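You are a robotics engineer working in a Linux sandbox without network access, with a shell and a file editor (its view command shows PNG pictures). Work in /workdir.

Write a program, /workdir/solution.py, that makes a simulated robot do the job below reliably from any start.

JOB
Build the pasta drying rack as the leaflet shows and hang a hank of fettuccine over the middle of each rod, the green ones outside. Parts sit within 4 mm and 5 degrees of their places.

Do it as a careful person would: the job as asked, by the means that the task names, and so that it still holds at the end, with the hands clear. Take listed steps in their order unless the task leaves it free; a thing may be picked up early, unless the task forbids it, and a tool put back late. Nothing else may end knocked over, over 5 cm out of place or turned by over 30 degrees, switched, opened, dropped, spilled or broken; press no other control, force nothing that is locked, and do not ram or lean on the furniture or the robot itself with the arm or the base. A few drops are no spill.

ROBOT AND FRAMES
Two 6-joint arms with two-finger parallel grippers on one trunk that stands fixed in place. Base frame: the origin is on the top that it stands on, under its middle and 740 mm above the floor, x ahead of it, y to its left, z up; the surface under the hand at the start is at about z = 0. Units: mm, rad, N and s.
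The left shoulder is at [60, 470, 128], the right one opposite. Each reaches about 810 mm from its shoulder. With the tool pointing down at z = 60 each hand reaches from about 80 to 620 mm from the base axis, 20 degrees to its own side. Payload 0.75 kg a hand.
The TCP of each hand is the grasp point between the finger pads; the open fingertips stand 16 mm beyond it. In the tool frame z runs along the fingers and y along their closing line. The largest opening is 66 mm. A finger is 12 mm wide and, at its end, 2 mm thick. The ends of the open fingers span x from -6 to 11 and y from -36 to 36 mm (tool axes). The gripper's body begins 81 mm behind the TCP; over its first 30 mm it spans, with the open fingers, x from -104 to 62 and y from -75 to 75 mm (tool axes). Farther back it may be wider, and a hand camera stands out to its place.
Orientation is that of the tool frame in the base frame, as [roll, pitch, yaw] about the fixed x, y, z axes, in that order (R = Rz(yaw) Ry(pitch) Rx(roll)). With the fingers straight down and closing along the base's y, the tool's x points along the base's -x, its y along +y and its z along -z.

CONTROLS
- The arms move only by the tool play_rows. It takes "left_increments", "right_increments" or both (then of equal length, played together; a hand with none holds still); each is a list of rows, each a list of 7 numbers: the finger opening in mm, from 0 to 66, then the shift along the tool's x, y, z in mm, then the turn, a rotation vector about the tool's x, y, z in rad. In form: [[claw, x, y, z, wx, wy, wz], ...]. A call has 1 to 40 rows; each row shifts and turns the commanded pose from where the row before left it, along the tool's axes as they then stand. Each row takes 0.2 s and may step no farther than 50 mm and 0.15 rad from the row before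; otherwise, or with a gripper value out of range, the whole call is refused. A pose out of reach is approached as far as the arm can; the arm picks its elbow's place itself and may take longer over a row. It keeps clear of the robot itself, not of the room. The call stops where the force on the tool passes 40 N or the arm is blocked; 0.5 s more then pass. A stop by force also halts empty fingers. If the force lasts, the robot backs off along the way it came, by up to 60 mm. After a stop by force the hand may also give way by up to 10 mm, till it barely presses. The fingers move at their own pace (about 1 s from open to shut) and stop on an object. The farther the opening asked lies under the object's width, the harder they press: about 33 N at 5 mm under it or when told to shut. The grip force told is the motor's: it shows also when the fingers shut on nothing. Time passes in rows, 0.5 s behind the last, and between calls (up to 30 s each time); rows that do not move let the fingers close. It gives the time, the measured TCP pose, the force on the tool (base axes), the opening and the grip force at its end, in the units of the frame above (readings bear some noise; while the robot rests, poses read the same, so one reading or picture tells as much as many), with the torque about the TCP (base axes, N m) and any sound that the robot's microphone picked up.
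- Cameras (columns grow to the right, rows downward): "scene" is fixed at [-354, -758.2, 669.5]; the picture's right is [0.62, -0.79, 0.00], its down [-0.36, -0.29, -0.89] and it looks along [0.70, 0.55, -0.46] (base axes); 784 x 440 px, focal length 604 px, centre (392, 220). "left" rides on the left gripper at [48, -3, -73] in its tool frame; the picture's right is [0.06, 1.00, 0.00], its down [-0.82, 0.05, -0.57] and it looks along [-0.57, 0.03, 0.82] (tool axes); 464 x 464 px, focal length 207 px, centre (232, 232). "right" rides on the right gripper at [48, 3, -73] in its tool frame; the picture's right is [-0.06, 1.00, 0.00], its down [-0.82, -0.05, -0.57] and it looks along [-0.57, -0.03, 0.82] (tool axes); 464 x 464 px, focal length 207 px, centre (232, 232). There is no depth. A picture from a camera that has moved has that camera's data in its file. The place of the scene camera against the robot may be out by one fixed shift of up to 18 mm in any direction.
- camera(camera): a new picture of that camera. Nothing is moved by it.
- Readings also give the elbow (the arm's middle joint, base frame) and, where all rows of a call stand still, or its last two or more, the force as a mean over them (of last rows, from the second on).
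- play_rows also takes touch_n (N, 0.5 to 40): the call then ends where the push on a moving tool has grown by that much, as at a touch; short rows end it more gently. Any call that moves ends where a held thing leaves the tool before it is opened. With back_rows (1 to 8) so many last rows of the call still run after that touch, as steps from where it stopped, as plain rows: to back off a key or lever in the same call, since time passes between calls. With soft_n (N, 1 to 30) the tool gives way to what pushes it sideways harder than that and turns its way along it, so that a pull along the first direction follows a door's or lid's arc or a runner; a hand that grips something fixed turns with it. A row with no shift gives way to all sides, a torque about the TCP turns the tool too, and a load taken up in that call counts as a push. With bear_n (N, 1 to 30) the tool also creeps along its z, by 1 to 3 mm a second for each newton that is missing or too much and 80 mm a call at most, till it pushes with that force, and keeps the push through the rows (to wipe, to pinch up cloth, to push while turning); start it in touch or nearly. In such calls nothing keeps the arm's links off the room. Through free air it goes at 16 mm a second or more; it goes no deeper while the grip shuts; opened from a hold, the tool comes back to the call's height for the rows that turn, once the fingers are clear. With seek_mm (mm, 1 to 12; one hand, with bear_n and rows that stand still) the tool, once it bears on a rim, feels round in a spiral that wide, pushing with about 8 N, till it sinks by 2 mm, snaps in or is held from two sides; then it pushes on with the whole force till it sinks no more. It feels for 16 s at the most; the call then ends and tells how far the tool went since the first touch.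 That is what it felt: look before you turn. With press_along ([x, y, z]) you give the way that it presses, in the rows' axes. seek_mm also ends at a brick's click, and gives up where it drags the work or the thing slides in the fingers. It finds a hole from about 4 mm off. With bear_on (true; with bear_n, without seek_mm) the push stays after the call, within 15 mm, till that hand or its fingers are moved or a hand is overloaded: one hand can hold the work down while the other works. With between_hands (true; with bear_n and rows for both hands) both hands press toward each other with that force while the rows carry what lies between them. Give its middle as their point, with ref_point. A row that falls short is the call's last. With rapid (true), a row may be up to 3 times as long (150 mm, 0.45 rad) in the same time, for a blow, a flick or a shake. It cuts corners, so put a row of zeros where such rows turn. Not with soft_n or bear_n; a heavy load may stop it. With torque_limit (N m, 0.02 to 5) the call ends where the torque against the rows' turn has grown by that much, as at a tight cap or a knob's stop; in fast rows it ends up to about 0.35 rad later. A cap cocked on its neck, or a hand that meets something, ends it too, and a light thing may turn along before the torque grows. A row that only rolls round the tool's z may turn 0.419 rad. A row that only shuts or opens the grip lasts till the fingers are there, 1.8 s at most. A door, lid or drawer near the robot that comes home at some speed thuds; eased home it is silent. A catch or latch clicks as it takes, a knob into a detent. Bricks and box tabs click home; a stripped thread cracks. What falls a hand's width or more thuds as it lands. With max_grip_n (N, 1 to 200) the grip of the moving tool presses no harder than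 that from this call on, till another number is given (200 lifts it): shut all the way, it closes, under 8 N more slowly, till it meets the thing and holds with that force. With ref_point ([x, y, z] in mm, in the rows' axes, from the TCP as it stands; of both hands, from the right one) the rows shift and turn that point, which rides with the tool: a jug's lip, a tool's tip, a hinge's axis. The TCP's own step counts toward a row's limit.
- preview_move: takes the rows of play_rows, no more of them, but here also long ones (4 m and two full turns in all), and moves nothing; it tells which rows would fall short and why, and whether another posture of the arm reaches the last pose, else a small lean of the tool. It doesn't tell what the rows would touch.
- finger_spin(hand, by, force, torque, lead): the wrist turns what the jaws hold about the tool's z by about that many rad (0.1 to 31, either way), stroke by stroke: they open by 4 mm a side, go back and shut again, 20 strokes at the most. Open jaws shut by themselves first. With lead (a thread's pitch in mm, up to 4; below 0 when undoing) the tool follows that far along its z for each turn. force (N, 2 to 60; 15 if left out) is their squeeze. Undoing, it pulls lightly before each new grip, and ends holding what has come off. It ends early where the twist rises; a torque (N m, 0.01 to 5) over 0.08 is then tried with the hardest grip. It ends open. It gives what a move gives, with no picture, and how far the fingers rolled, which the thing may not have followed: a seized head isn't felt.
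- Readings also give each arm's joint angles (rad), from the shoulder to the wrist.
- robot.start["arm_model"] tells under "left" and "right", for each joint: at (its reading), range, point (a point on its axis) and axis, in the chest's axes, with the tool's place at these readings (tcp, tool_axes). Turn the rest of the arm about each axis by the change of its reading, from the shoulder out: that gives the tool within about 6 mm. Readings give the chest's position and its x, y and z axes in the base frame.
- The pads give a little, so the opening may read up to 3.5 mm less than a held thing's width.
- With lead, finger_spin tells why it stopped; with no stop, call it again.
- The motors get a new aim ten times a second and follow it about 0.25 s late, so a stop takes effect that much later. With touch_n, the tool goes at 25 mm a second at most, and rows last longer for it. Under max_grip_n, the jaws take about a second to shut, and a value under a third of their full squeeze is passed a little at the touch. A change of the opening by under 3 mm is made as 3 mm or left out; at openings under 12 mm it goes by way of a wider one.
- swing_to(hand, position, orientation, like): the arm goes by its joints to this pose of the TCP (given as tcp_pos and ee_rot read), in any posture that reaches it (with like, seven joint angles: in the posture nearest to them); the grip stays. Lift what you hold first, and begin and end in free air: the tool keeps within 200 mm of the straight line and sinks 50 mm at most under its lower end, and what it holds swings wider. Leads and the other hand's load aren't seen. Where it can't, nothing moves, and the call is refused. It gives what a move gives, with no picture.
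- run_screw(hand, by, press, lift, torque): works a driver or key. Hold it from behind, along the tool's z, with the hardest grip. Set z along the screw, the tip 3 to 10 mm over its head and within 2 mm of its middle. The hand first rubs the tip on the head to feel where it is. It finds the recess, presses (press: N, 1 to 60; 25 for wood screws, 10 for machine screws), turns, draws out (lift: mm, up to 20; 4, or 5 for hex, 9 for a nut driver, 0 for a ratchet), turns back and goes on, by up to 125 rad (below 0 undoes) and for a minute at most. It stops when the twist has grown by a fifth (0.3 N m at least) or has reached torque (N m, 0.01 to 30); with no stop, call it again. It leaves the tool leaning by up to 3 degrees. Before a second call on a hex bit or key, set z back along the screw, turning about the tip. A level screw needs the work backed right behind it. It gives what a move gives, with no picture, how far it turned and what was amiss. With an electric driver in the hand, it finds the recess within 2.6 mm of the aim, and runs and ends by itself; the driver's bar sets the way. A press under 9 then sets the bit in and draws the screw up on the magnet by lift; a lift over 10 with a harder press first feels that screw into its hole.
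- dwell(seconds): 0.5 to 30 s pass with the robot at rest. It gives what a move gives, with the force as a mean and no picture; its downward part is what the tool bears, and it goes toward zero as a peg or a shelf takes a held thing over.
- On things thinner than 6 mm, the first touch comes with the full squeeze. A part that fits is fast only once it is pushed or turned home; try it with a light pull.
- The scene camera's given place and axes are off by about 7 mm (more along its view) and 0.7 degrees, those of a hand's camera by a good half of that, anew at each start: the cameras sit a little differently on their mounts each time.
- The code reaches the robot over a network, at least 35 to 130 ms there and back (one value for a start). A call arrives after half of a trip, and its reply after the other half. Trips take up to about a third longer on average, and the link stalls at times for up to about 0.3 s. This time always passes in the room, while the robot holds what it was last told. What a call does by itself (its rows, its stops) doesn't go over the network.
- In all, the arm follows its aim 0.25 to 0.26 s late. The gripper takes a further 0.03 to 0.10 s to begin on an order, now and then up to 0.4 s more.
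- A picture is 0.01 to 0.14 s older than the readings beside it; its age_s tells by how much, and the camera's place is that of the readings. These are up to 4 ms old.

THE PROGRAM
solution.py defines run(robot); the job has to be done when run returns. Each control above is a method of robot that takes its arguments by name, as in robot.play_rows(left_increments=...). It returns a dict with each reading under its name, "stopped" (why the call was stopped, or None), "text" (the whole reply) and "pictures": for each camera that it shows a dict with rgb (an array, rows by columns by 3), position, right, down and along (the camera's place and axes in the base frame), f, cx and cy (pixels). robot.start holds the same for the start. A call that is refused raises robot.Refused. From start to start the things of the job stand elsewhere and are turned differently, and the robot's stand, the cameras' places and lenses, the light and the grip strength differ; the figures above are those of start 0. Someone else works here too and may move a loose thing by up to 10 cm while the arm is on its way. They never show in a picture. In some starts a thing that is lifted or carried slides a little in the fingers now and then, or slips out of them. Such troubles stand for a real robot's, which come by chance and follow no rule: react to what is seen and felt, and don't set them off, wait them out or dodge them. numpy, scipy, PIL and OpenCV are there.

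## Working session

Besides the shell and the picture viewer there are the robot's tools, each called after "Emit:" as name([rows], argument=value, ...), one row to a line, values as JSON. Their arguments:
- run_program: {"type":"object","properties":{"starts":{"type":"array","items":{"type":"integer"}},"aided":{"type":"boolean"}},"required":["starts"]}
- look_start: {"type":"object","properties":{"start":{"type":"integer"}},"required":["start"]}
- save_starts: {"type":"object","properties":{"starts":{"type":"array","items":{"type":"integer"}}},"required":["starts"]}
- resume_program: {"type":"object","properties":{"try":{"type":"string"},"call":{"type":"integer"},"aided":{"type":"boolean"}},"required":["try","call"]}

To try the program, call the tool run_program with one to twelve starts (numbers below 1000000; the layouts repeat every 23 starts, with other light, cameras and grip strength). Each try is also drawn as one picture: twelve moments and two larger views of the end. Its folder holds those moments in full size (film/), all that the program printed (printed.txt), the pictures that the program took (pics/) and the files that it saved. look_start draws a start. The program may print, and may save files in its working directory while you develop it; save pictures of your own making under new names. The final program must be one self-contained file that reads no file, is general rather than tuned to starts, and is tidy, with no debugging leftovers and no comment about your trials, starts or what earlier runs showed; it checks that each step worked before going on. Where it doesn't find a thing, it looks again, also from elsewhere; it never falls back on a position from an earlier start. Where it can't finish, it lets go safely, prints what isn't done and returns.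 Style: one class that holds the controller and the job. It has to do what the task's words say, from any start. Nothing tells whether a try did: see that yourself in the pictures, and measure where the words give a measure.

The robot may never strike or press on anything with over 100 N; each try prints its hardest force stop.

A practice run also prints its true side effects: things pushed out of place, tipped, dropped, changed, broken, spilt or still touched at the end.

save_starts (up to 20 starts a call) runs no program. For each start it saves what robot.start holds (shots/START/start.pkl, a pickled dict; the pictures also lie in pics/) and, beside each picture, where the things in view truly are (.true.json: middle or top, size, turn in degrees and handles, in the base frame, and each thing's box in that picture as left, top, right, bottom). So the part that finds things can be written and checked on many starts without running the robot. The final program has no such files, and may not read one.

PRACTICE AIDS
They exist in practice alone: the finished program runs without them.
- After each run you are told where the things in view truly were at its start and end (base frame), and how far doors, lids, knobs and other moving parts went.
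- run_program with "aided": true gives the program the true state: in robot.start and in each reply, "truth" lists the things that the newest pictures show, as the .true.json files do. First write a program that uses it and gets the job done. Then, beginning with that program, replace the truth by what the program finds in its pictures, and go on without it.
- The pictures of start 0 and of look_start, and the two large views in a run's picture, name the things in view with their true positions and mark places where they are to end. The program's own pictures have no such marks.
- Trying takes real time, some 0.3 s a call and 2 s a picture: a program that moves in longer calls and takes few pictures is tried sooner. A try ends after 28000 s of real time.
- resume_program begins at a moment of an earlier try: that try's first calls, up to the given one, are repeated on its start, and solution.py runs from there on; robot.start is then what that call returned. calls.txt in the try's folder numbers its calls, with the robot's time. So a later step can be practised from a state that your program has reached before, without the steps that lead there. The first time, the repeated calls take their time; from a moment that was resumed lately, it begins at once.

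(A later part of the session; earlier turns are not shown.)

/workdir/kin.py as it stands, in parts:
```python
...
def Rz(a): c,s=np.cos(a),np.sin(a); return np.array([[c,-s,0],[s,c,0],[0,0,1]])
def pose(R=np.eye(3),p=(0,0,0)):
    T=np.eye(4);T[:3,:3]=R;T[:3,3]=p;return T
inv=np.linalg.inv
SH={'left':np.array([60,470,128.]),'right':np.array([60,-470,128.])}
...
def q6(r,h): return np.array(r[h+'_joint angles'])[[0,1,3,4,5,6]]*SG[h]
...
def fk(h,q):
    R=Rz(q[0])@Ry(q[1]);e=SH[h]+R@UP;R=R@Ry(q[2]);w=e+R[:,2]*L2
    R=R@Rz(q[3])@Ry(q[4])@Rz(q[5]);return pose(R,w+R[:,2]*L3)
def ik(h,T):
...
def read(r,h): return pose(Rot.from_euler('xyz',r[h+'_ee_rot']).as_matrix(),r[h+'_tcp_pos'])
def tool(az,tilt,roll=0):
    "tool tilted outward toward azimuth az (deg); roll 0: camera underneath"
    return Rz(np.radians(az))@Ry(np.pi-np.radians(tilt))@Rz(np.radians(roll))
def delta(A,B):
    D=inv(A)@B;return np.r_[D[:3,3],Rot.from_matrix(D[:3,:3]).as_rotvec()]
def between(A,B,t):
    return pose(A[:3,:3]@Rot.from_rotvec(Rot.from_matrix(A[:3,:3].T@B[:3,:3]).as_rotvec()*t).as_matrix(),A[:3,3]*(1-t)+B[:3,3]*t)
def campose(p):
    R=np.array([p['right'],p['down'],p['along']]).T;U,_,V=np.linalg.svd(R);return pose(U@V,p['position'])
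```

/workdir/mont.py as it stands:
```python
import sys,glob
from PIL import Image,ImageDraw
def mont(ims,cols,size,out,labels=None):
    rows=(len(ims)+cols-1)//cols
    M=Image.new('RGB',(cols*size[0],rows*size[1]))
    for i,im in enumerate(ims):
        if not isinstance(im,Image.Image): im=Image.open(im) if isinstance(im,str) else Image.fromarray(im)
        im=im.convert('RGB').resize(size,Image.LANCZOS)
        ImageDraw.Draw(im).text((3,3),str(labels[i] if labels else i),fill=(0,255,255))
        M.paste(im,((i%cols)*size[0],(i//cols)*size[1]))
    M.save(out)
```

View /workdir/v/a.png

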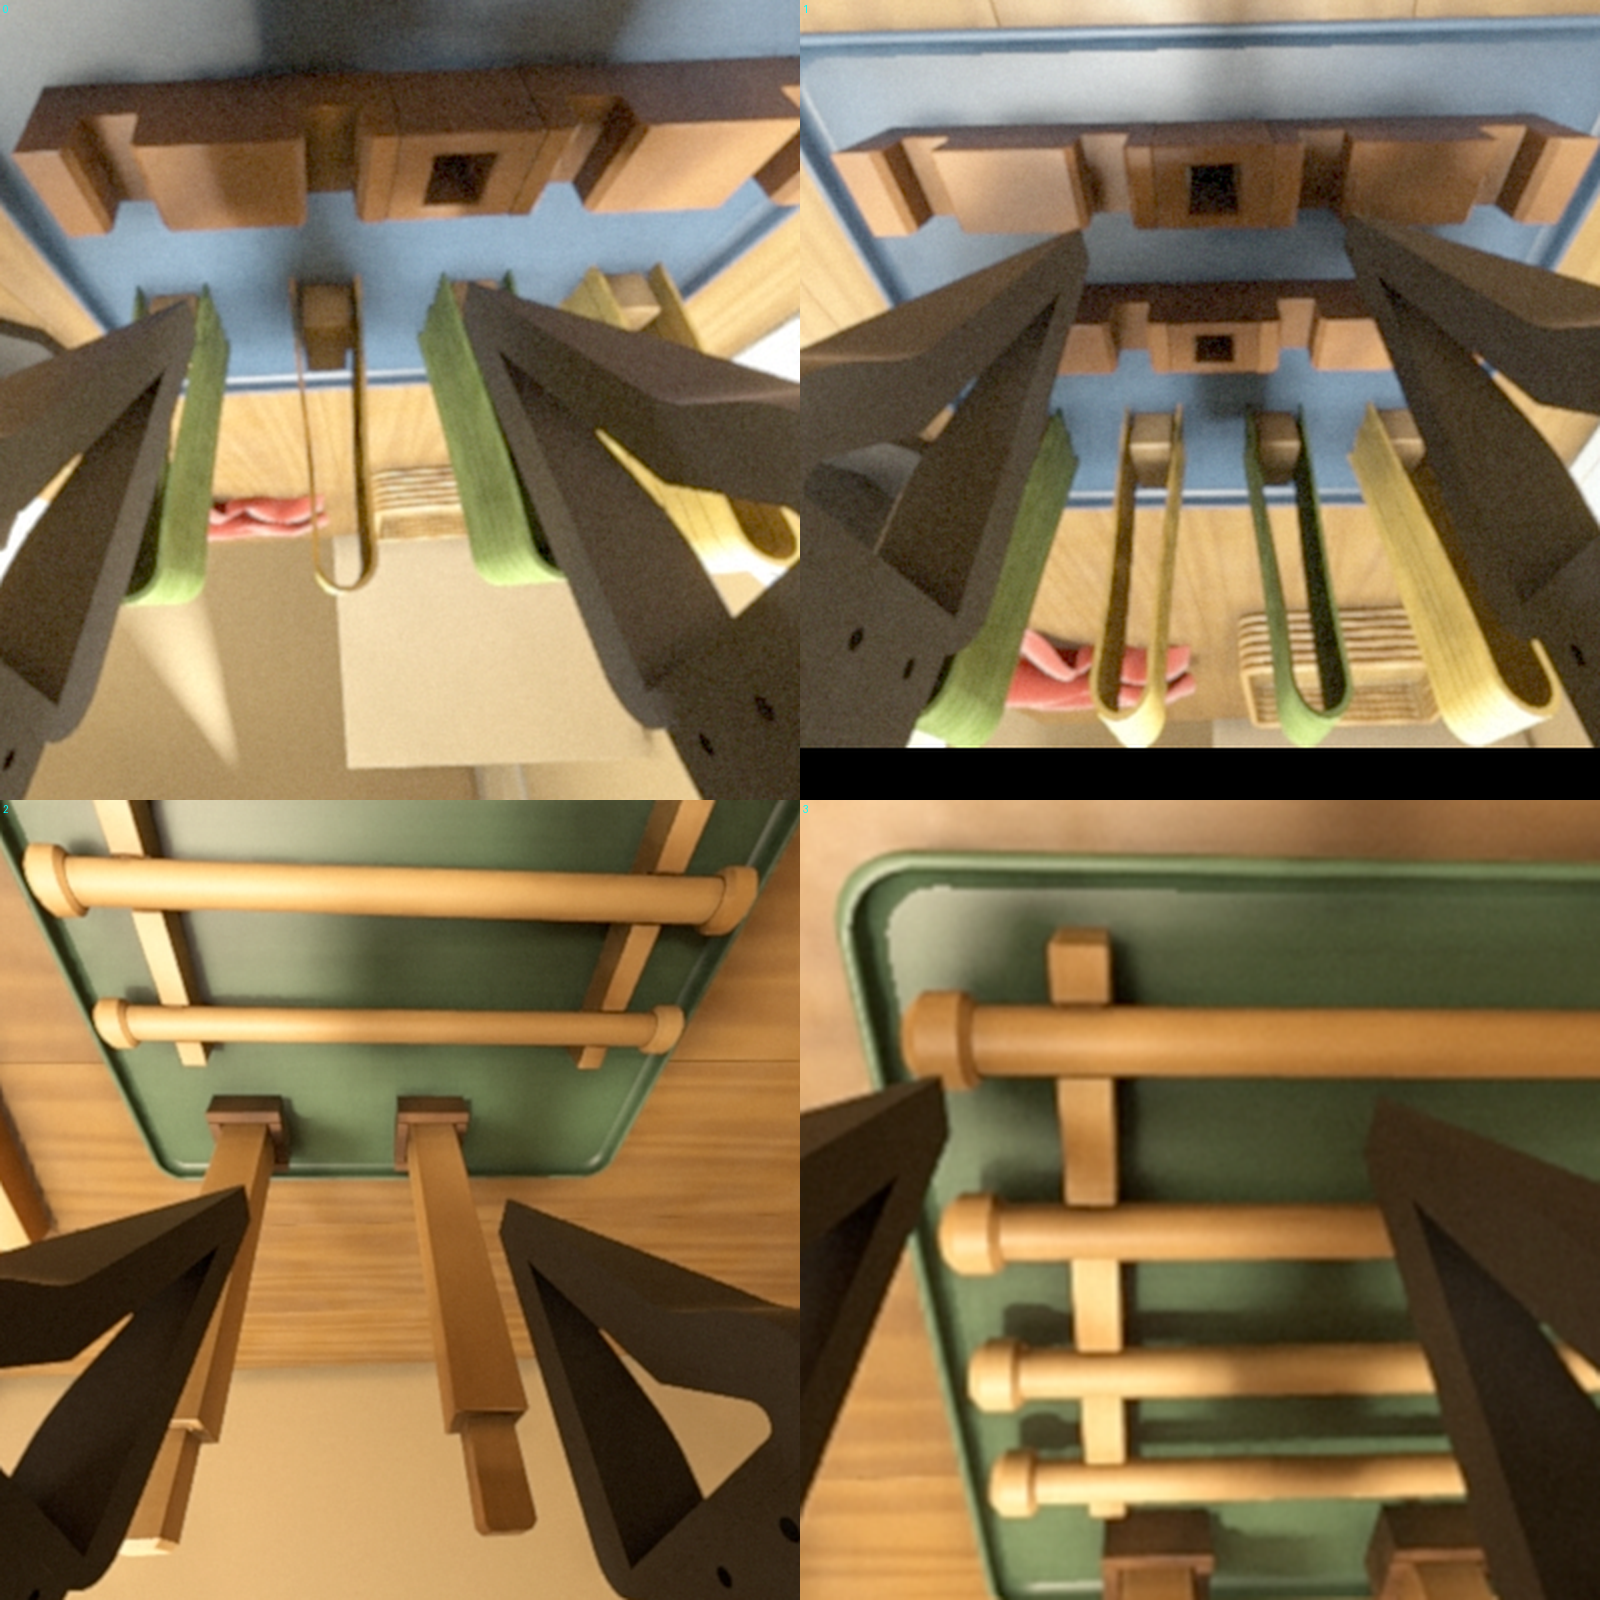

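```bash
cd /workdir && cat > vis0.py <<'EOF'
import numpy as np, cv2, itertools
from kin import *
def box(x,y,z): return np.array([x,y,z],float).T
def creases(boxes):
    g=[np.unique(boxes[:,:,a]) for a in range(3)]
    mid=np.stack(np.meshgrid(*[(a[1:]+a[:-1])/2 for a in g],indexing='ij'),-1)[...,None,:]
    full=np.pad(((mid>boxes[:,0])&(mid<boxes[:,1])).all(-1).any(-1),1).astype(int)
    out=[]
    for a in range(3):
        b,c=(a+1)%3,(a+2)%3
        f=full.transpose(a,b,c)
        cr=(f[:,1:,1:]+f[:,1:,:-1]+f[:,:-1,1:]+f[:,:-1,:-1])%2
        d=np.diff(cr,axis=0)
        for j,k in zip(*np.nonzero(cr.any(0))):
            for s,e in zip(np.nonzero(d[:,j,k]>0)[0],np.nonzero(d[:,j,k]<0)[0]):
                E=np.zeros((2,3));E[:,a]=g[a][[s,e]];E[:,b]=g[b][j];E[:,c]=g[c][k];out.append(E)
    return np.array(out)
class Shape:
    def __init__(s,boxes=(),edges=None,tubes=()):
        s.boxes=np.array(boxes).reshape(-1,2,3);s.tubes=tubes
        s.edges=creases(s.boxes) if edges is None and len(s.boxes) else np.zeros((0,2,3)) if edges is None else np.array(edges,float)
    def lines(s,eye):
        E=[s.edges]
        for x0,x1,r in s.tubes:
            a=np.arctan2(eye[2],eye[1]);b=np.arccos(min(1,r/np.hypot(eye[1],eye[2])))
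            for t in (a+b,a-b): E.append([[[x0,r*np.cos(t),r*np.sin(t)],[x1,r*np.cos(t),r*np.sin(t)]]])
            if r>7:
                t=np.linspace(0,2*np.pi,13)
                for x in (x0,x1):
                    p=np.c_[np.full(13,x),r*np.cos(t),r*np.sin(t)];E.append(np.stack([p[:-1],p[1:]],1))
        return np.concatenate(E)
    def hides(s,eye,P):
        D=P-eye;D=np.where(np.abs(D)<1e-9,1e-9,D);L=np.linalg.norm(D,axis=1);hid=np.zeros(len(P),bool)
        if len(s.boxes):
            t0=(s.boxes[:,0]+.05-eye)/D[:,None];t1=(s.boxes[:,1]-.05-eye)/D[:,None]
            a=np.minimum(t0,t1).max(-1);b=np.maximum(t0,t1).min(-1)
            hid|=((a<b)&(b>0)&(a<1)).any(1)
        for x0,x1,r in s.tubes:
            A=(D[:,1:]**2).sum(1);B=D[:,1:]@eye[1:];C=eye[1:]@eye[1:]-(r*.95)**2;q=B*B-A*C;w=np.sqrt(np.maximum(q,0))
            u0=(x0+.05-eye[0])/D[:,0];u1=(x1-.05-eye[0])/D[:,0]
            a=np.maximum((-B-w)/A,np.minimum(u0,u1));b=np.minimum((-B+w)/A,np.maximum(u0,u1))
            hid|=(q>0)&(a<b)&(b>0)&(a<1)
        return hid
def shapes(d):
    h,w=d['hx'],d['hs']/2
    S={}
    S['base']=Shape([box((-125,125),(w,75),(-12,12)),box((-125,125),(-75,-w),(-12,12)),box((-h+w,h-w),(-w-1,w+1),(-12,12)),box((h+w,125),(-w-1,w+1),(-12,12)),box((-125,-h-w),(-w-1,w+1),(-12,12))])
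    t=d['tw']/2
    S['post']=Shape([box((-11,11),(-11,11),(-97,97-d['tl'])),box((-t,t),(-t,t),(60,97))])
    a=d['ah']/2;n=d['nw']/2;n1,n2=d['n1'],d['n2'];zb=13-d['nd']
    B=[box((a,12),(-n1+n,n1-n),(-13,13)),box((-12,-a),(-n1+n,n1-n),(-13,13))]
    for s in (1,-1):
        for y0,y1,z in [(a,98,zb),(a,n1-n,13),(n1+n,n2-n,13),(n2+n,98,13)]: B.append(box((-12,12),sorted((s*y0,s*y1)),(-13,z)))
    S['arm']=Shape(B)
    k=121-d['kl'];S['rod']=Shape(tubes=[(-k,k,d['rr']),(k,121,9),(-121,-k,9)])
    return S
DIM=dict(hx=95,hs=23.5,tw=13,tl=26,ah=14.5,nw=14,n1=27,n2=78,nd=10,kl=10,rr=6)
def app(T,P): return P@T[:3,:3].T+T[:3,3]
def proj(P,f=207.2): return P[...,:2]/P[...,2:]*f+231.5
class View:
    def __init__(s,pic):
        s.rgb=pic['rgb'];s.T=campose(pic);s.T0=s.T.copy();s.img=cv2.GaussianBlur(s.rgb.astype(np.float32),(0,0),.6)
        dark=(cv2.GaussianBlur(s.img.max(2),(0,0),1)<62).astype(np.uint8);dark[:190]=0
        dark=cv2.morphologyEx(dark,cv2.MORPH_OPEN,np.ones((5,5),np.uint8))
        s.mask=cv2.dilate(dark,np.ones((9,9),np.uint8))
def samples(Tc,objs,k,step=6):
    sh,T=objs[k];M=inv(Tc)@T;eye=inv(M)[:3,3];E=sh.lines(eye)
    C=app(M,E);z=np.maximum(C[...,2],25);ln=np.linalg.norm(C[:,0,:2]/z[:,:1]-C[:,1,:2]/z[:,1:],axis=1)*207
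    n=np.where(ln>2.5,np.clip((ln/step).astype(int),1,60),0);idx=np.repeat(np.arange(len(E)),n)
    t=(np.arange(len(idx))-np.repeat(np.cumsum(n)-n,n)+.5)/n[idx];t=t*z[idx,0]/(t*z[idx,0]+(1-t)*z[idx,1])
    D=E[idx,1]-E[idx,0];P=E[idx,0]+D*t[:,None];D/=np.linalg.norm(D,axis=1)[:,None]
    Pc=app(M,P);ok=Pc[:,2]>25;uv=proj(Pc);ok&=(uv>4).all(1)&(uv<459).all(1)
    W=app(T,P)
    for s2,T2 in objs:
        I=inv(T2);ok[ok]=~s2.hides(app(I,Tc[:3,3]),app(I,W[ok]))
    return P[ok],D[ok],idx[ok]
def profiles(v,uv,tn,r):
    nr=np.c_[-tn[:,1],tn[:,0]];o=np.arange(-r-1,r+1.1,.5);acc=0
    for a in (-2,-1,0,1,2):
        g=(uv[:,None]+nr[:,None]*o[:,None]+tn[:,None]*a).astype(np.float32)
        acc=acc+cv2.remap(v.img,g[...,0],g[...,1],cv2.INTER_LINEAR,borderMode=cv2.BORDER_REPLICATE)/5
    G=np.linalg.norm(acc[:,2:]-acc[:,:-2],axis=2)
    m=cv2.remap(v.mask,g[...,0],g[...,1],cv2.INTER_NEAREST)[:,1:-1]
    return G*(m==0),o[1:-1],nr
def match(v,objs,k,r):
    P,D,idx=samples(v.T,objs,k)
    if not len(P): return None
    M=inv(v.T)@objs[k][1];uv=proj(app(M,P));tn=proj(app(M,P+D*.5))-uv;tn/=np.linalg.norm(tn,axis=1)[:,None]
    G,o,nr=profiles(v,uv,tn,r)
    pk=(G[:,1:-1]>G[:,:-2])&(G[:,1:-1]>=G[:,2:])&(G[:,1:-1]>4)&(G[:,:-2]>0)&(G[:,2:]>0)
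    sc=pk*np.sqrt(np.minimum(G[:,1:-1],40))*np.exp(-.5*(o[1:-1]/(.6*r))**2)
    j=sc.argmax(1)+1;i=np.arange(len(j));ok=sc.max(1)>0
    a,b,c=G[i,j-1],G[i,j],G[i,j+1];d=o[j]+.25*(a-c)/np.minimum(a-2*b+c,-1e-6)
    return P[ok],nr[ok],d[ok],np.minimum(b[ok]/15,1),idx[ok],len(P)
def expm(x): return pose(Rot.from_rotvec(x[3:]).as_matrix(),x[:3])
def jac(M,P,nr):
    Pc=app(M,P);g=np.c_[nr,-(nr*Pc[:,:2]).sum(1)/Pc[:,2]]*207.2/Pc[:,2:]
    go=g@M[:3,:3]
    return -np.c_[g,np.cross(Pc,g)],np.c_[go,np.cross(P,go)]
def bundle(views,objs,T0,osig,rs,csig=(15,15,15,.1,.1,.1)):
    nv=len(views);N=6*(nv+len(objs))
    for r in rs:
        H=np.zeros((N,N));b=np.zeros(N);cost=0;st=[]
        for i,v in enumerate(views):
            ii=np.arange(6)+6*i;w=1/np.array(csig)**2;H[ii,ii]+=w;b[ii]+=w*delta(v.T,v.T0)
            for k in range(len(objs)):
                m=match(v,objs,k,r)
                if m is None: continue
                P,nr,d,wt,idx,n=m;w=wt/(1+(d/(r*.3))**2)**2
                J=np.hstack(jac(inv(v.T)@objs[k][1],P,nr));jj=np.r_[ii,np.arange(6)+6*(nv+k)]
                H[np.ix_(jj,jj)]+=(J.T*w)@J;b[jj]+=J.T@(w*d);cost+=(wt*np.exp(-.5*(d/.6)**2)).sum();st.append((i,k,d,wt,n))
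        for k in range(len(objs)):
            ii=np.arange(6)+6*(nv+k);w=1/np.array(osig)**2;H[ii,ii]+=w;b[ii]+=w*delta(objs[k][1],T0[k])
        x=np.linalg.solve(H,b).reshape(-1,6)
        for i,v in enumerate(views): v.T=v.T@expm(x[i])
        for k in range(len(objs)): objs[k]=(objs[k][0],objs[k][1]@expm(x[nv+k]))
    return cost,st
def coarse(v,objs,rng=24):
    S=[(app(inv(v.T)@T,P),D@(inv(v.T)@T)[:3,:3].T) for k,(sh,T) in enumerate(objs) for P,D,_ in [samples(v.T,objs,k)]]
    P=np.vstack([s[0] for s in S]);D=np.vstack([s[1] for s in S])
    L=np.log(cv2.GaussianBlur(v.img,(0,0),1.2)+25);gx=cv2.Sobel(L,-1,1,0)/8;gy=cv2.Sobel(L,-1,0,1)/8
    maps=np.stack([cv2.GaussianBlur(np.minimum(np.linalg.norm(gx*np.cos(a)+gy*np.sin(a),axis=2),.12)*(v.mask==0),(0,0),1.) for a in np.arange(8)*np.pi/8]);maps-=maps.mean(0)
    uv=proj(P);t=proj(P+D)-uv;o=np.round((np.arctan2(t[:,1],t[:,0])+np.pi/2)/np.pi*8).astype(int)%8
    rg=np.random.default_rng(0);c=np.zeros(6);piv=np.array([0,0,87.])
    sg=np.array([4,4,4,.05,.05,.04])
    X=rg.normal(size=(6000,6))*sg
    for it in range(7):
        R=Rot.from_rotvec(X[:,3:]).as_matrix();Q=np.einsum('kji,knj->kni',R,P[None]-piv-X[:,None,:3])+piv
        u=np.clip(np.round(proj(Q)),0,463).astype(int);s=maps[o[None],u[...,1],u[...,0]].mean(1)
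        top=X[np.argsort(-s)[:20]];X=np.vstack([top,np.repeat(top,60,0)+rg.normal(size=(1200,6))*sg*.4*.7**it])
    v.T=v.T@pose(p=piv)@expm(top[0])@pose(p=-piv)
def draw(v,objs,z=2):
    im=cv2.resize(v.rgb,None,fx=z,fy=z,interpolation=cv2.INTER_CUBIC)
    for k in range(len(objs)):
        P,D,_=samples(v.T,objs,k,3)
        for u in (proj(app(inv(v.T)@objs[k][1],P))+.5)*z-.5: cv2.circle(im,(int(round(u[0]*16)),int(round(u[1]*16))),10,(0,255,255),-1,cv2.LINE_AA,4)
    return im
NAMES={'drying rack base':'base','rack post':'post','notched arm':'arm','drying rod':'rod'}
EOF
cat > cal0.py <<'EOF'
from vis0 import *
import pickle,json
from mont import mont
L=pickle.load(open('runs/005_start0/log.pkl','rb'))[1:]
th=[t for t in json.load(open('shots/0/pics/000_scene.true.json'))['things'] if t['name'] in NAMES]
S=shapes(DIM);T0=[pose(Rz(np.radians(t['yaw'])),t['centre']) for t in th]
objs=[(S[NAMES[t['name']]],T) for t,T in zip(th,T0)]
views=[View(l[3]['pictures'][l[0]]) for l in L]
for v in views: coarse(v,objs)
c,st=bundle(views,objs,T0,(.2,.2,.02,.001,.001,.003),[5,4,3,3,2,2,2])
for l,v in zip(L,views):
    Tt=read(l[2],l[0]);E=inv(Tt)@v.T@inv(v.T0)@Tt;d=delta(np.eye(4),E)
    print(l[0],Tt[:3,3],'tool err',d[:3].round(1),np.degrees(d[3:]).round(2),'world',(Tt[:3,:3]@d[:3]).round(1),np.degrees(Tt[:3,:3]@d[3:]).round(2),q6(l[2],l[0]).round(2))
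pickle.dump(([v.T for v in views],[o[1] for o in objs]),open('cal0.pkl','wb'))
mont([draw(views[i],objs) for i in (1,5,6,14,15,18)],3,(600,600),'v/a.png')
EOF
time python3 cal0.py
```

```text
left [269.6  58.5 220.7] tool err [  0.6  12.3 -11.5] [-2.25  2.93  3.6 ] world [-0.4 12.1 11.7] [ 2.23  2.96 -3.58] [-1.1   0.38  1.07 -0.    1.71 -1.09]
left [250.8 199.3 200.9] tool err [  2.7  11.2 -10.6] [-1.78  3.27  3.33] world [-2.6 11.1 10.6] [ 1.78  3.27 -3.32] [-0.96 -0.08  1.76 -0.    1.47 -0.95]
left [239.2 111.2  63.9] tool err [  1.7  12.3 -10.2] [-2.26  2.78  2.94] world [-1.7 12.3 10.2] [ 2.26  2.78 -2.94] [-1.11  0.26  1.79 -0.    1.09 -1.1 ]
left [238.2 198.7  58.8] tool err [ 3.  11.  -9.4] [-1.97  2.77  2.8 ] world [-3.  11.   9.5] [ 1.96  2.78 -2.8 ] [-0.99  0.05  2.1  -0.    0.99 -0.99]
left [298.3 172.6 121.4] tool err [  3.1  11.5 -10.2] [-1.51  3.31  3.22] world [-3.1 11.6 10.2] [ 1.52  3.3  -3.23] [-0.89  0.12  1.78 -0.    1.24 -0.89]
left [364.1 172.2 150.1] tool err [ 2.4 12.9 -5.6] [-1.99  3.04  3.12] world [-4.  12.8  4.8] [ 2.87  3.08 -2.28] [-0.9   0.12  1.71  0.29  1.13 -0.99]
left [385.  168.7 185.7] tool err [-0.2 15.7 -2.1] [-3.12  1.46  2.64] world [-1.4 15.7  1.7] [4.07 1.47 0.28] [-1.02  0.04  1.86  0.81  0.96 -1.4 ]
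left [268.5 171.9 241.5] tool err [  2.3  11.5 -12. ] [-1.88  3.22  3.49] world [-2.3 11.6 11.9] [ 1.93  3.2  -3.49] [-0.96  0.01  1.51  0.    1.61 -0.96]
left [269.9 397.8 238.9] tool err [ 3.6  6.1 -9. ] [4.18 3.82 4.11] world [-3.6  6.3  8.9] [-4.17  3.77 -4.17] [-0.32 -0.46  1.98 -0.01  1.62 -0.32]
right [ 330.6 -288.9  105. ] tool err [ 2.4 -2.4 -4.6] [0.86 0.1  3.2 ] world [-2.5 -2.4  4.5] [-0.83  0.11 -3.21] [ 0.59 -0.03  2.03  0.    1.13  0.58]
right [ 341.8 -287.8   54.8] tool err [ 0.5 -3.3 -3.5] [0.41 0.76 3.2 ] world [-0.6 -3.3  3.5] [-0.38  0.77 -3.2 ] [0.57 0.08 2.08 0.   0.97 0.57]
right [ 290.9 -288.6   54.2] tool err [ 4.7 -2.7 -5.1] [ 0.99 -0.07  3.14] world [-4.6 -2.7  5.1] [-1.   -0.08 -3.14] [ 0.67 -0.03  2.22  0.    0.95  0.66]
right [ 326.7 -290.9   99.1] tool err [ 2.4 -2.4 -4.6] [ 0.97 -0.31  3.14] world [-2.4 -2.5  4.6] [-0.96 -0.31 -3.14] [ 0.59 -0.03  2.05  0.    1.12  0.58]
right [ 327.7 -300.4  124.7] tool err [ 4.5  0.  -4.3] [ 0.38 -0.35  3.3 ] world [0.1 4.6 4.3] [-0.4   0.35 -3.29] [ 0.56 -0.06  2.    0.    1.22  2.13]
right [ 331.3 -298.7   60.5] tool err [ 5.8 -0.6 -4.2] [ 0.06 -0.51  3.18] world [-0.6  5.8  4.3] [-0.5   0.07 -3.19] [0.56 0.03 2.12 0.   0.98 2.13]
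right [ 291.7 -357.6   68.4] tool err [ 5.2  1.1 -4.4] [ 0.67 -1.36  3.27] world [1.1 6.5 1.9] [-1.37 -0.75 -3.25] [ 0.7   0.01  2.2  -0.34  1.24  2.43]
right [ 326.9 -290.6  125.1] tool err [ 5.8 -5.8 -3.8] [-1.82 -0.86  2.81] world [-5.7  5.9  3.8] [-0.9  -1.88 -2.76] [ 0.6  -0.05  1.98 -0.    1.23  2.16]
right [ 300.2 -102.5  129.4] tool err [ 5.  -2.8 -4.7] [ 0.53 -0.48  3.35] world [-5.  -2.8  4.7] [-0.53 -0.49 -3.35] [ 0.99  0.3   1.49 -0.    1.35  1.  ]
right [280.8 -53.8  60.6] tool err [ 5.  -3.1 -4.9] [ 0.4  -0.54  3.27] world [-4.9 -3.1  4.9] [-0.4  -0.57 -3.27] [ 1.08  0.48  1.45 -0.    1.22  1.08]
right [301.1 -97.8 123.2] tool err [ 4.8 -2.8 -4.7] [ 0.65 -0.44  3.37] world [-4.8 -2.7  4.8] [-0.65 -0.48 -3.36] [ 1.    0.33  1.48 -0.    1.35  1.  ]
real	0m13.399s
user	0m12.491s
sys	0m1.008s
```

View /workdir/v/a.png

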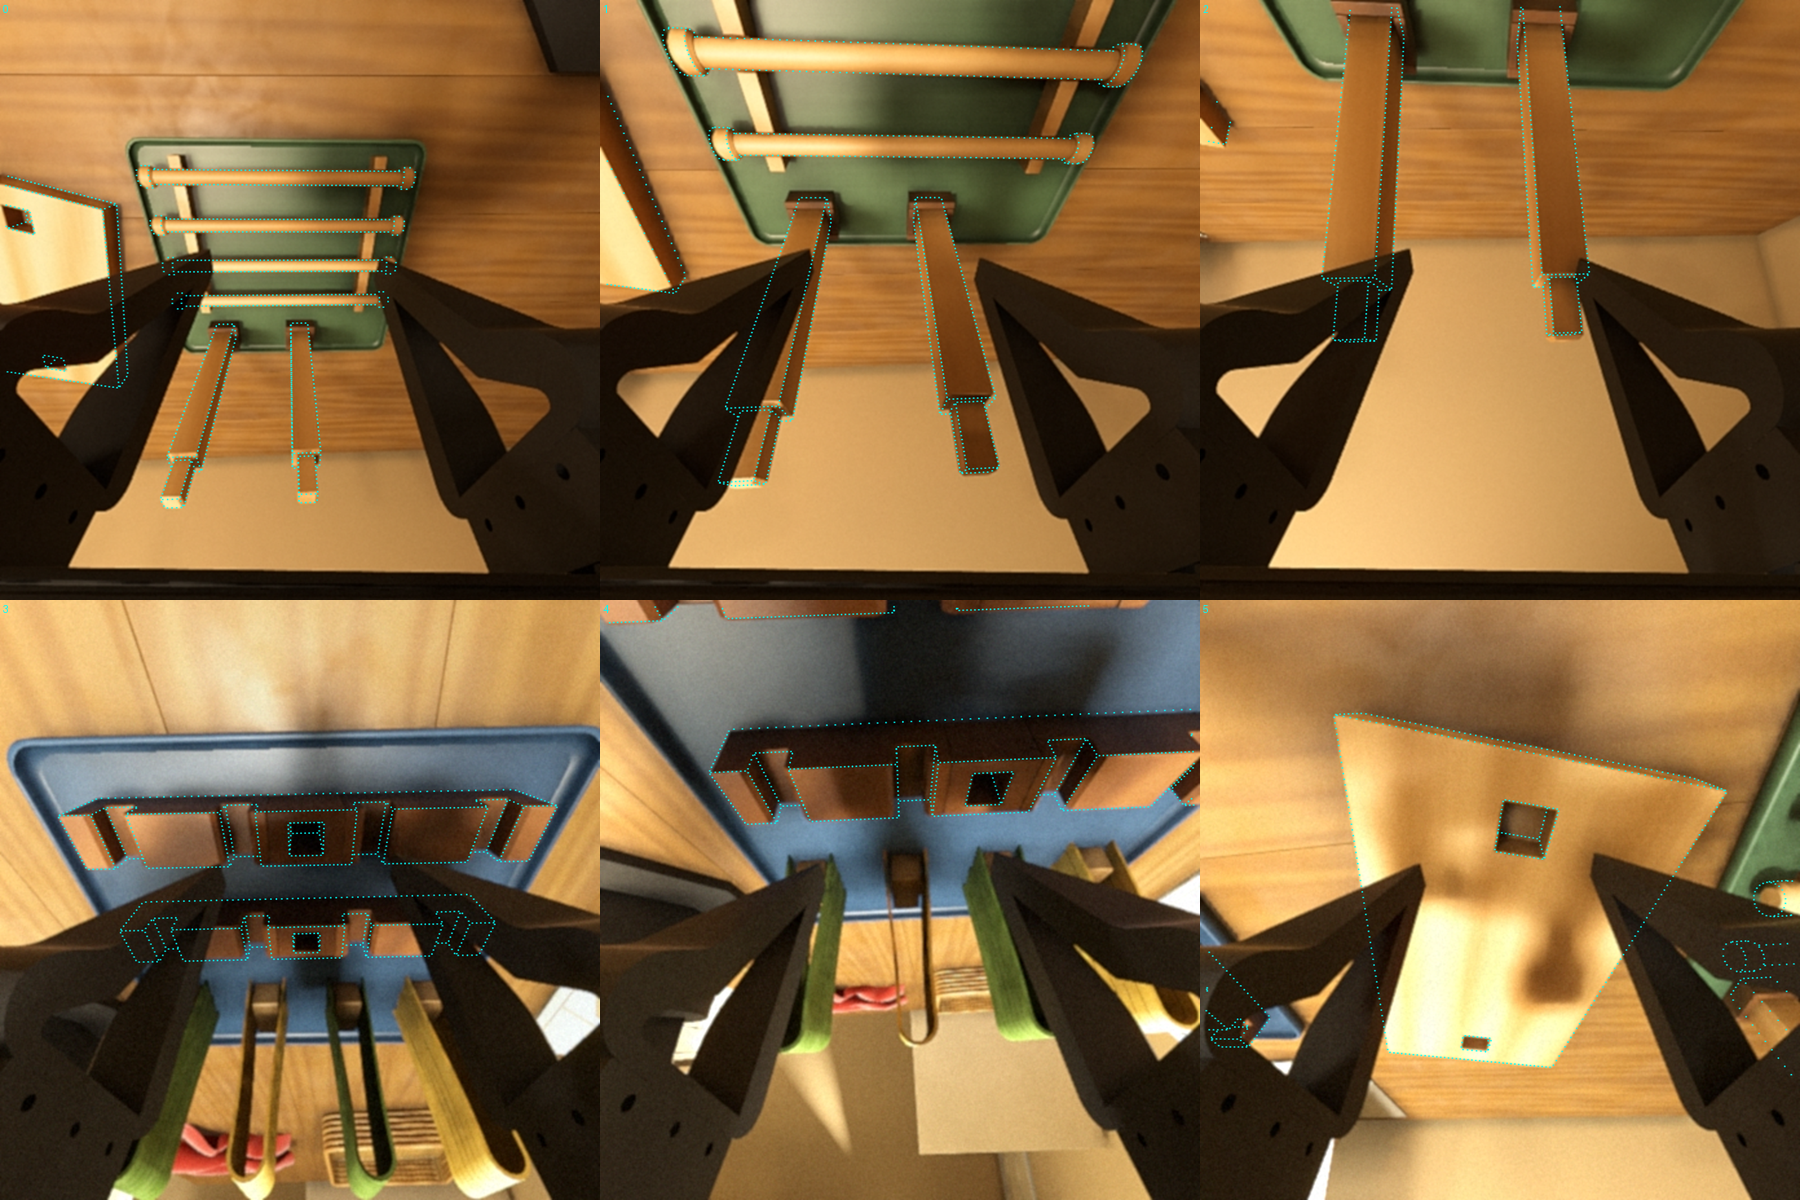

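```bash
cd /workdir && cat > cal1.py <<'EOF'
from vis0 import *
import pickle,json
from scipy.optimize import least_squares
L=pickle.load(open('runs/005_start0/log.pkl','rb'))[1:]
th=[t for t in json.load(open('shots/0/pics/000_scene.true.json'))['things'] if t['name'] in NAMES]
T0=[pose(Rz(np.radians(t['yaw'])),t['centre']) for t in th]
VT,OT=pickle.load(open('cal0.pkl','rb'))
views=[View(l[3]['pictures'][l[0]]) for l in L]
for v,T in zip(views,VT): v.T=T
D=dict(DIM)
own=dict(hx='base',hs='base',tw='post',tl='post',ah='arm',nw='arm',n1='arm',n2='arm',nd='arm',kl='rod',rr='rod')
def mk(D): S=shapes(D);return [(S[NAMES[t['name']]],T) for t,T in zip(th,OT)]
def score(D,kind):
    objs=mk(D);c=0
    for v in views:
        for k,t in enumerate(th):
            if NAMES[t['name']]==kind:
                m=match(v,objs,k,2)
                if m: c+=(m[3]*(np.exp(-.5*(m[2]/.6)**2)-.35)).sum()
    return c
for it in range(2):
    for p in D:
        xs=D[p]+np.linspace(-1,1,7)*(1.2 if it==0 else .6)*(.5 if p=='rr' else 1);sc=np.array([score({**D,p:x},own[p]) for x in xs])
        a=np.polyfit(xs-D[p],sc,2);D[p]=round(D[p]+np.clip(-a[1]/2/a[0],-1.2,1.2) if a[0]<0 else xs[sc.argmax()],2)
    objs=mk(D);c,st=bundle(views,objs,T0,(.2,.2,.02,.001,.001,.003),[3,2,2,2]);OT=[o[1] for o in objs];print(c,{k:float(v) for k,v in D.items()})
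pickle.dump(([v.T for v in views],OT),open('cal1.pkl','wb'))
for h in SH:
    I=[i for i,l in enumerate(L) if l[0]==h and i not in (8,16)]
    def res(x):
        out=[]
        for i in I:
            q=q6(L[i][2],h);Tt=read(L[i][2],h);M=inv(Tt)@views[i].T0
            Tp=Tt@inv(fk(h,q))@fk(h,q+x[:6])@M@expm(x[6:12]);d=delta(Tp,views[i].T);out.append(np.r_[d[:3],np.degrees(d[3:])*3])
        return np.r_[np.ravel(out),x[:6]/.04*.7,x[6:9]/3*.7,x[9:]/.005*.7]
    r=least_squares(res,np.zeros(12),x_scale=[.01]*6+[1]*3+[.01]*3);print(h,np.degrees(r.x[:6]),r.x[6:9],np.degrees(r.x[9:]));print(r.fun[:-12].reshape(-1,6).round(1))
EOF
time python3 cal1.py
```

```text
4363.154914294972 {'hx': 95.02, 'hs': 22.55, 'tw': 13.75, 'tl': 27.2, 'ah': 14.53, 'nw': 14.04, 'n1': 28.18, 'n2': 78.81, 'nd': 11.2, 'kl': 10.2, 'rr': 5.89}
4472.583831238314 {'hx': 95.04, 'hs': 22.79, 'tw': 13.7, 'tl': 27.85, 'ah': 14.55, 'nw': 14.02, 'n1': 28.68, 'n2': 78.86, 'nd': 12.4, 'kl': 10.25, 'rr': 5.87}
left [ 1.308  0.707 -1.149 -1.072  3.518  4.693] [ 3.67   2.754 -8.307] [ 0.359 -0.131 -0.037]
[[-0.9  1.3 -2.2  0.3  0.6  0.4]
 [ 0.4  1.2  0.2  0.5  0.4  0.3]
 [ 1.1 -0.7 -0.9 -0.2  0.3  0.2]
 [ 1.1 -0.9  0.5 -0.6  0.1  0.1]
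 [ 0.4 -0.4 -0.2  0.  -0.3  0.2]
 [-0.7 -0.8  0.7  0.  -0.8 -0. ]
 [-1.1 -1.3  1.9  0.2 -1.  -1.7]
 [-0.   1.7 -0.4  0.5  0.4  0.4]]
right [ 0.026  0.323 -1.114 -0.437  1.195  3.317] [-3.472 -3.964 -3.994] [-0.162 -0.113  0.025]
[[ 0.6  0.3  0.7 -0.3 -0.3 -0.2]
 [-0.6  2.9  2.1  2.3  0.3  0.4]
 [-0.9 -2.3 -1.4 -1.  -0.1 -0.4]
 [ 0.3  0.5  0.9  0.1 -0.2 -0.2]
 [ 1.1  1.   0.2  0.7 -0.6 -0.2]
 [-0.3  0.8  0.1  0.7  0.2  0.4]
 [ 0.4 -1.4 -0.1 -1.4  0.1 -1.1]
 [-0.1 -1.  -0.8 -0.6  0.2  0.5]
 [-0.5 -0.4 -1.3 -0.5  0.1  0.4]
 [-0.1 -0.7 -0.7 -0.5  0.1  0.4]]
real	0m8.400s
user	0m8.491s
sys	0m0.096s
```

```bash
cd /workdir && cat > t.py <<'EOF'
from kin import *
import pickle
L=pickle.load(open('runs/005_start0/log.pkl','rb'));st=L[0][1];prev={h:q6(st,h) for h in SH}
for h,A,r,c in L[1:]:
    q=q6(r,h);qc=min(ik(h,A),key=lambda s:np.abs(s-q).sum())
    print(h[0],'move',(1000*(q-prev[h])).round().astype(int),'\t cmd-read',(1000*(qc-q)).round().astype(int),'\t',(1000*(min(ik(h,read(r,h)),key=lambda s:np.abs(s-q).sum())/1.534)%1).round(1));prev[h]=q
EOF
python3 t.py
cat > solution.py <<'EOF'
import sys,pickle,time
sys.path.insert(0,'/workdir')
from kin import *
def run(robot):
    log=[('start',robot.start)]
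    cmd={h:read(robot.start,h) for h in SH}
    qc={h:q6(robot.start,h) for h in SH}
    def play(h,poses,claw=66,pic=False,**k):
        rows=[];A=cmd[h]
        for B in poses: rows.append([claw,*delta(A,B).tolist()]);A=B
        r=robot.play_rows(**{h+'_increments':rows},**k);cmd[h]=A
        log.append((h,A,r,robot.camera(camera=h) if pic else None));return r
    def line(h,B,**k):
        A=cmd[h];d=delta(A,B);n=int(max(np.linalg.norm(d[:3])/25,np.linalg.norm(d[3:])/.1))+1
        return play(h,[between(A,B,(i+1)/n) for i in range(n)],**k)
    h='left'
    line(h,pose(tool(0,0),[300,60,260]))
    line(h,pose(tool(0,60),[400,400,330]))
    for w in (66,55,44,33,22,12,0,66): play(h,[cmd[h]]*5,claw=w,pic=True)
    h='right'
    line(h,pose(tool(50,45),[400,-100,230]))
    for w in (66,55,44,33,22,12,0,66): play(h,[cmd[h]]*5,claw=w,pic=True)
    q0=ik(h,cmd[h])[0];print(q0)
    for s in [3,6,9,12,15,18,21,24,27,30,27,24,21,18,15,12,9,6,3,0,-3,-6,-9,-12,-15,-18,-21,-24,-27,-30,-15,-5,5,15]:
        r=play(h,[fk(h,q0+s/1000)],pic=s%6==0)
        q=min(ik(h,read(r,h)),key=lambda s:np.abs(s-q0).sum())
        print(s,(1000*(q-q0)).round(1),r[h+'_ft_force'],r[h+'_torque'])
    r=robot.dwell(seconds=3);print((1000*(min(ik(h,read(r,h)),key=lambda s:np.abs(s-q0).sum())-q0)).round(1),r['text'])
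    print(robot.preview_move(right_increments=[[66,0,0,10,0,0,0],[66,0,0,400,0,0,0]]))
    pickle.dump(log,open('log.pkl','wb'))
EOF
```

```text
l move [  -4 -180  316    0 -138   -1] 	 cmd-read [  3 -15   5   2  -6  -3] 	 [0.9 0.4 1.  0.2 1.  0. ]
l move [ 145 -466  691   -1 -236  143] 	 cmd-read [-3 -7 12  3 -9 -7] 	 [0.  0.9 0.4 0.7 0.6 0.5]
l move [-152  346   30    1 -380 -154] 	 cmd-read [  0  10   1   2 -11  -2] 	 [0.9 0.7 0.7 0.2 0.9 0.4]
l move [ 117 -208  314    0 -100  117] 	 cmd-read [ 7 -6  2  2 -3  5] 	 [0.4 0.2 0.7 0.9 0.6 0.4]
l move [  96   70 -326    0  245   96] 	 cmd-read [ -2  14 -15   2   5  -4] 	 [0.8 0.1 1.  0.1 0.8 0.5]
l move [  -1    0  -65  288 -105  -99] 	 cmd-read [ -8 -18  -4  16  -7 -15] 	 [0.3 0.6 0.6 0.2 0.8 0.3]
l move [-124  -86  149  526 -169 -414] 	 cmd-read [ -2 -12   7  16  -3 -11] 	 [0.6 0.5 0.9 0.7 0.5 0.5]
l move [  56  -28 -348 -809  649  449] 	 cmd-read [ 3 13 -9 -3  4 -4] 	 [0.6 0.9 1.  0.4 0.6 0.3]
l move [ 642 -466  463  -15    5  637] 	 cmd-read [-1  1 -4 12  8 -3] 	 [1.  0.5 0.8 0.2 0.1 0.6]
r move [ -66   73  421    0 -518  -70] 	 cmd-read [-2 11  6  0 -6  5] 	 [0.6 0.9 0.  0.8 0.1 0. ]
r move [ -16  114   49    0 -162  -16] 	 cmd-read [ 0  9  7  0 -6  7] 	 [0.5 1.  0.9 0.2 0.5 0.6]
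r move [  93 -112  145    0  -18   93] 	 cmd-read [ 0 -7  5  0 -4  7] 	 [0.5 0.1 0.5 0.2 0.3 0.4]
r move [ -75    0 -173    0  168  -75] 	 cmd-read [ -4   9 -15   0   6   3] 	 [0.8 0.2 0.9 0.6 0.6 0.3]
r move [ -28  -37  -51    2  104 1541] 	 cmd-read [ -2 -10  -8  -2   1   7] 	 [0.9 0.1 0.2 0.4 0.4 0.1]
r move [   0   98  122    1 -246    0] 	 cmd-read [ -2   9  11  -3 -11   7] 	 [0.6 0.2 0.2 0.  0.7 0.7]
r move [ 136  -26   75 -343  266  300] 	 cmd-read [ 2 -9  7 -7  8  9] 	 [0.6 0.9 0.6 0.4 0.2 0.4]
r move [-105  -54 -220  335   -9 -262] 	 cmd-read [ -7 -11  -4   5  -7  -5] 	 [0.3 0.4 0.3 0.7 0.3 0.1]
r move [  398   352  -485     2   112 -1169] 	 cmd-read [  2   5 -11   3   4   0] 	 [0.9 0.9 0.2 0.  0.8 0.6]
r move [  91  178  -45    0 -126   85] 	 cmd-read [ 4  5 -5  3 -8  8] 	 [0.1 0.5 0.5 0.2 0.9 0.1]
r move [ -86 -153   28    0  127  -85] 	 cmd-read [ -3 -20   6   3   3   0] 	 [0.5 0.3 0.2 0.3 1.  0. ]
```

Emit:
run_program(starts=[0], aided=true)

```text
start 0: the program ran to its end; ended at 72 s after 86 calls; force stops 0; side effects: none; picture: runs/006_start0/film.png
truly, at the start (base frame, mm): drying rack base middle [363.0, -72.0, 12.0], turned 164.0 degrees; rack post middle [425.0, 217.0, 101.0], turned -91.0 degrees; notched arm middle [333.0, -289.0, 17.0], turned -95.0 degrees; rack post middle [424.0, 122.0, 101.0], turned -91.0 degrees; notched arm middle [327.0, -349.0, 17.0], turned -95.0 degrees; drying rod middle [238.0, 199.0, 22.0], turned -91.0 degrees; spinach fettuccine hank middle [229.0, -428.0, 59.0], turned -95.0 degrees; drying rod middle [281.0, 198.0, 22.0], turned -91.0 degrees; egg fettuccine hank middle [289.0, -434.0, 59.0], turned -95.0 degrees; drying rod middle [324.0, 198.0, 22.0], turned -91.0 degrees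; egg fettuccine hank middle [408.0, -445.0, 59.0], turned -95.0 degrees; drying rod middle [367.0, 197.0, 22.0], turned -91.0 degrees; spinach fettuccine hank middle [349.0, -439.0, 59.0], turned -95.0 degrees; pasta tray middle [324.0, -377.0, 12.0], turned -95.0 degrees; rod tray middle [333.0, 198.0, 11.0], turned -91.0 degrees; leaflet middle [616.0, -462.0, 133.0], turned -89.0 degrees
truly, at the end (base frame, mm): drying rack base middle [363.0, -72.0, 12.0], turned 164.0 degrees; rack post middle [425.0, 217.0, 101.0], turned -91.0 degrees; notched arm middle [333.0, -289.0, 17.0], turned -95.0 degrees; rack post middle [424.0, 122.0, 101.0], turned -91.0 degrees; notched arm middle [327.0, -349.0, 17.0], turned -95.0 degrees; drying rod middle [238.0, 199.0, 22.0], turned -91.0 degrees; spinach fettuccine hank middle [229.0, -428.0, 59.0], turned -95.0 degrees; drying rod middle [281.0, 198.0, 22.0], turned -91.0 degrees; egg fettuccine hank middle [289.0, -434.0, 59.0], turned -95.0 degrees; drying rod middle [324.0, 198.0, 22.0], turned -91.0 degrees; egg fettuccine hank middle [408.0, -445.0, 59.0], turned -95.0 degrees; drying rod middle [367.0, 197.0, 22.0], turned -91.0 degrees; spinach fettuccine hank middle [349.0, -439.0, 59.0], turned -95.0 degrees; rod tray middle [333.0, 198.0, 11.0], turned -91.0 degrees; pasta tray middle [324.0, -377.0, 12.0], turned -95.0 degrees; leaflet middle [616.0, -462.0, 133.0], turned -89.0 degrees
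re reaches the last pose from here)', 'right hand would fall short': 'row 2 (row 2: joint 2 at its end (1 is at the shoulder); short by 68.0 mm and 0.0 rad; no clear posture reaches the last pose from here)', 'truth': [{'name': 'drying rack base', 'centre': [363.0, -72.0, 12.0], 'size': [250.0, 150.0, 24.0], 'yaw': 164.0, 'tilt': 0, 'foot_top_z': [0.0, 24.0]}, {'name': 'rack post', 'centre': [425.0, 217.0, 101.0], 'size': [22.0, 22.0, 194.0], 'yaw': -91.0, 'tilt': 0, 'foot_top_z': [4.0, 198.0]}, {'name': 'notched arm', 'centre': [333.0, -289.0, 17.0], 'size': [24.0, 196.0, 26.0], 'yaw': -95.0, 'tilt': 0, 'foot_top_z': [4.0, 30.0]}, {'name': 'rack post', 'centre': [424.0, 122.0, 101.0], 'size': [22.0, 22.0, 194.0], 'yaw': -91.0, 'tilt': 0, 'foot_top_z': [4.0, 198.0]}, {'name': 'notched arm', 'centre': [327.0, -349.0, 17.0], 'size': [24.0, 196.0, 26.0], 'yaw': -95.0, 'tilt': 0, 'foot_top_z': [4.0, 30.0]}, {'name': 'drying rod', 'centre': [238.0, 199.0, 22.0], 'size': [242.0, 18.0, 18.0], 'yaw': -91.0, 'tilt': 0, 'foot_top_z': [13.0, 31.0]}, {'name': 'spinach fettuccine hank', 'centre': [229.0, -428.0, 59.0], 'size': [50.0, 30.0, 110.0], 'yaw': -95.0, 'tilt': 0, 'foot_top_z': [4.0, 114.0]}, {'name': 'drying rod', 'centre': [281.0, 198.0, 22.0], 'size': [242.0, 18.0, 18.0], 'yaw': -91.0, 'tilt': 0, 'foot_top_z': [13.0, 31.0]}, {'name': 'egg fettuccine hank', 'centre': [289.0, -434.0, 59.0], 'size': [50.0, 30.0, 110.0], 'yaw': -95.0, 'tilt': 0, 'foot_top_z': [4.0, 114.0]}, {'name': 'drying rod', 'centre': [324.0, 198.0, 22.0], 'size': [242.0, 18.0, 18.0], 'yaw': -91.0, 'tilt': 0, 'foot_top_z': [13.0, 31.0]}, {'name': 'egg fettuccine hank', 'centre': [408.0, -445.0, 59.0], 'size': [50.0, 30.0, 110.0], 'yaw': -95.0, 'tilt': 0, 'foot_top_z': [4.0, 114.0]}, {'name': 'drying rod',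 'centre': [367.0, 197.0, 22.0], 'size': [242.0, 18.0, 18.0], 'yaw': -91.0, 'tilt': 0, 'foot_top_z': [13.0, 31.0]}, {'name': 'spinach fettuccine hank', 'centre': [349.0, -439.0, 59.0], 'size': [50.0, 30.0, 110.0], 'yaw': -95.0, 'tilt': 0, 'foot_top_z': [4.0, 114.0]}, {'name': 'rod tray', 'centre': [333.0, 198.0, 11.0], 'size': [270.0, 250.0, 22.0], 'yaw': -91.0, 'tilt': 0, 'foot_top_z': [0.0, 22.0]}, {'name': 'pasta tray', 'centre': [324.0, -377.0, 12.0], 'size': [250.0, 250.0, 24.0], 'yaw': -95.0, 'tilt': 0, 'foot_top_z': [0.0, 24.0]}, {'name': 'leaflet', 'centre': [616.0, -462.0, 133.0], 'size': [420.0, 193.0, 265.0], 'yaw': -89.0, 'tilt': 0, 'foot_top_z': [0.0, 265.0]}], 'pictures': {}}
```

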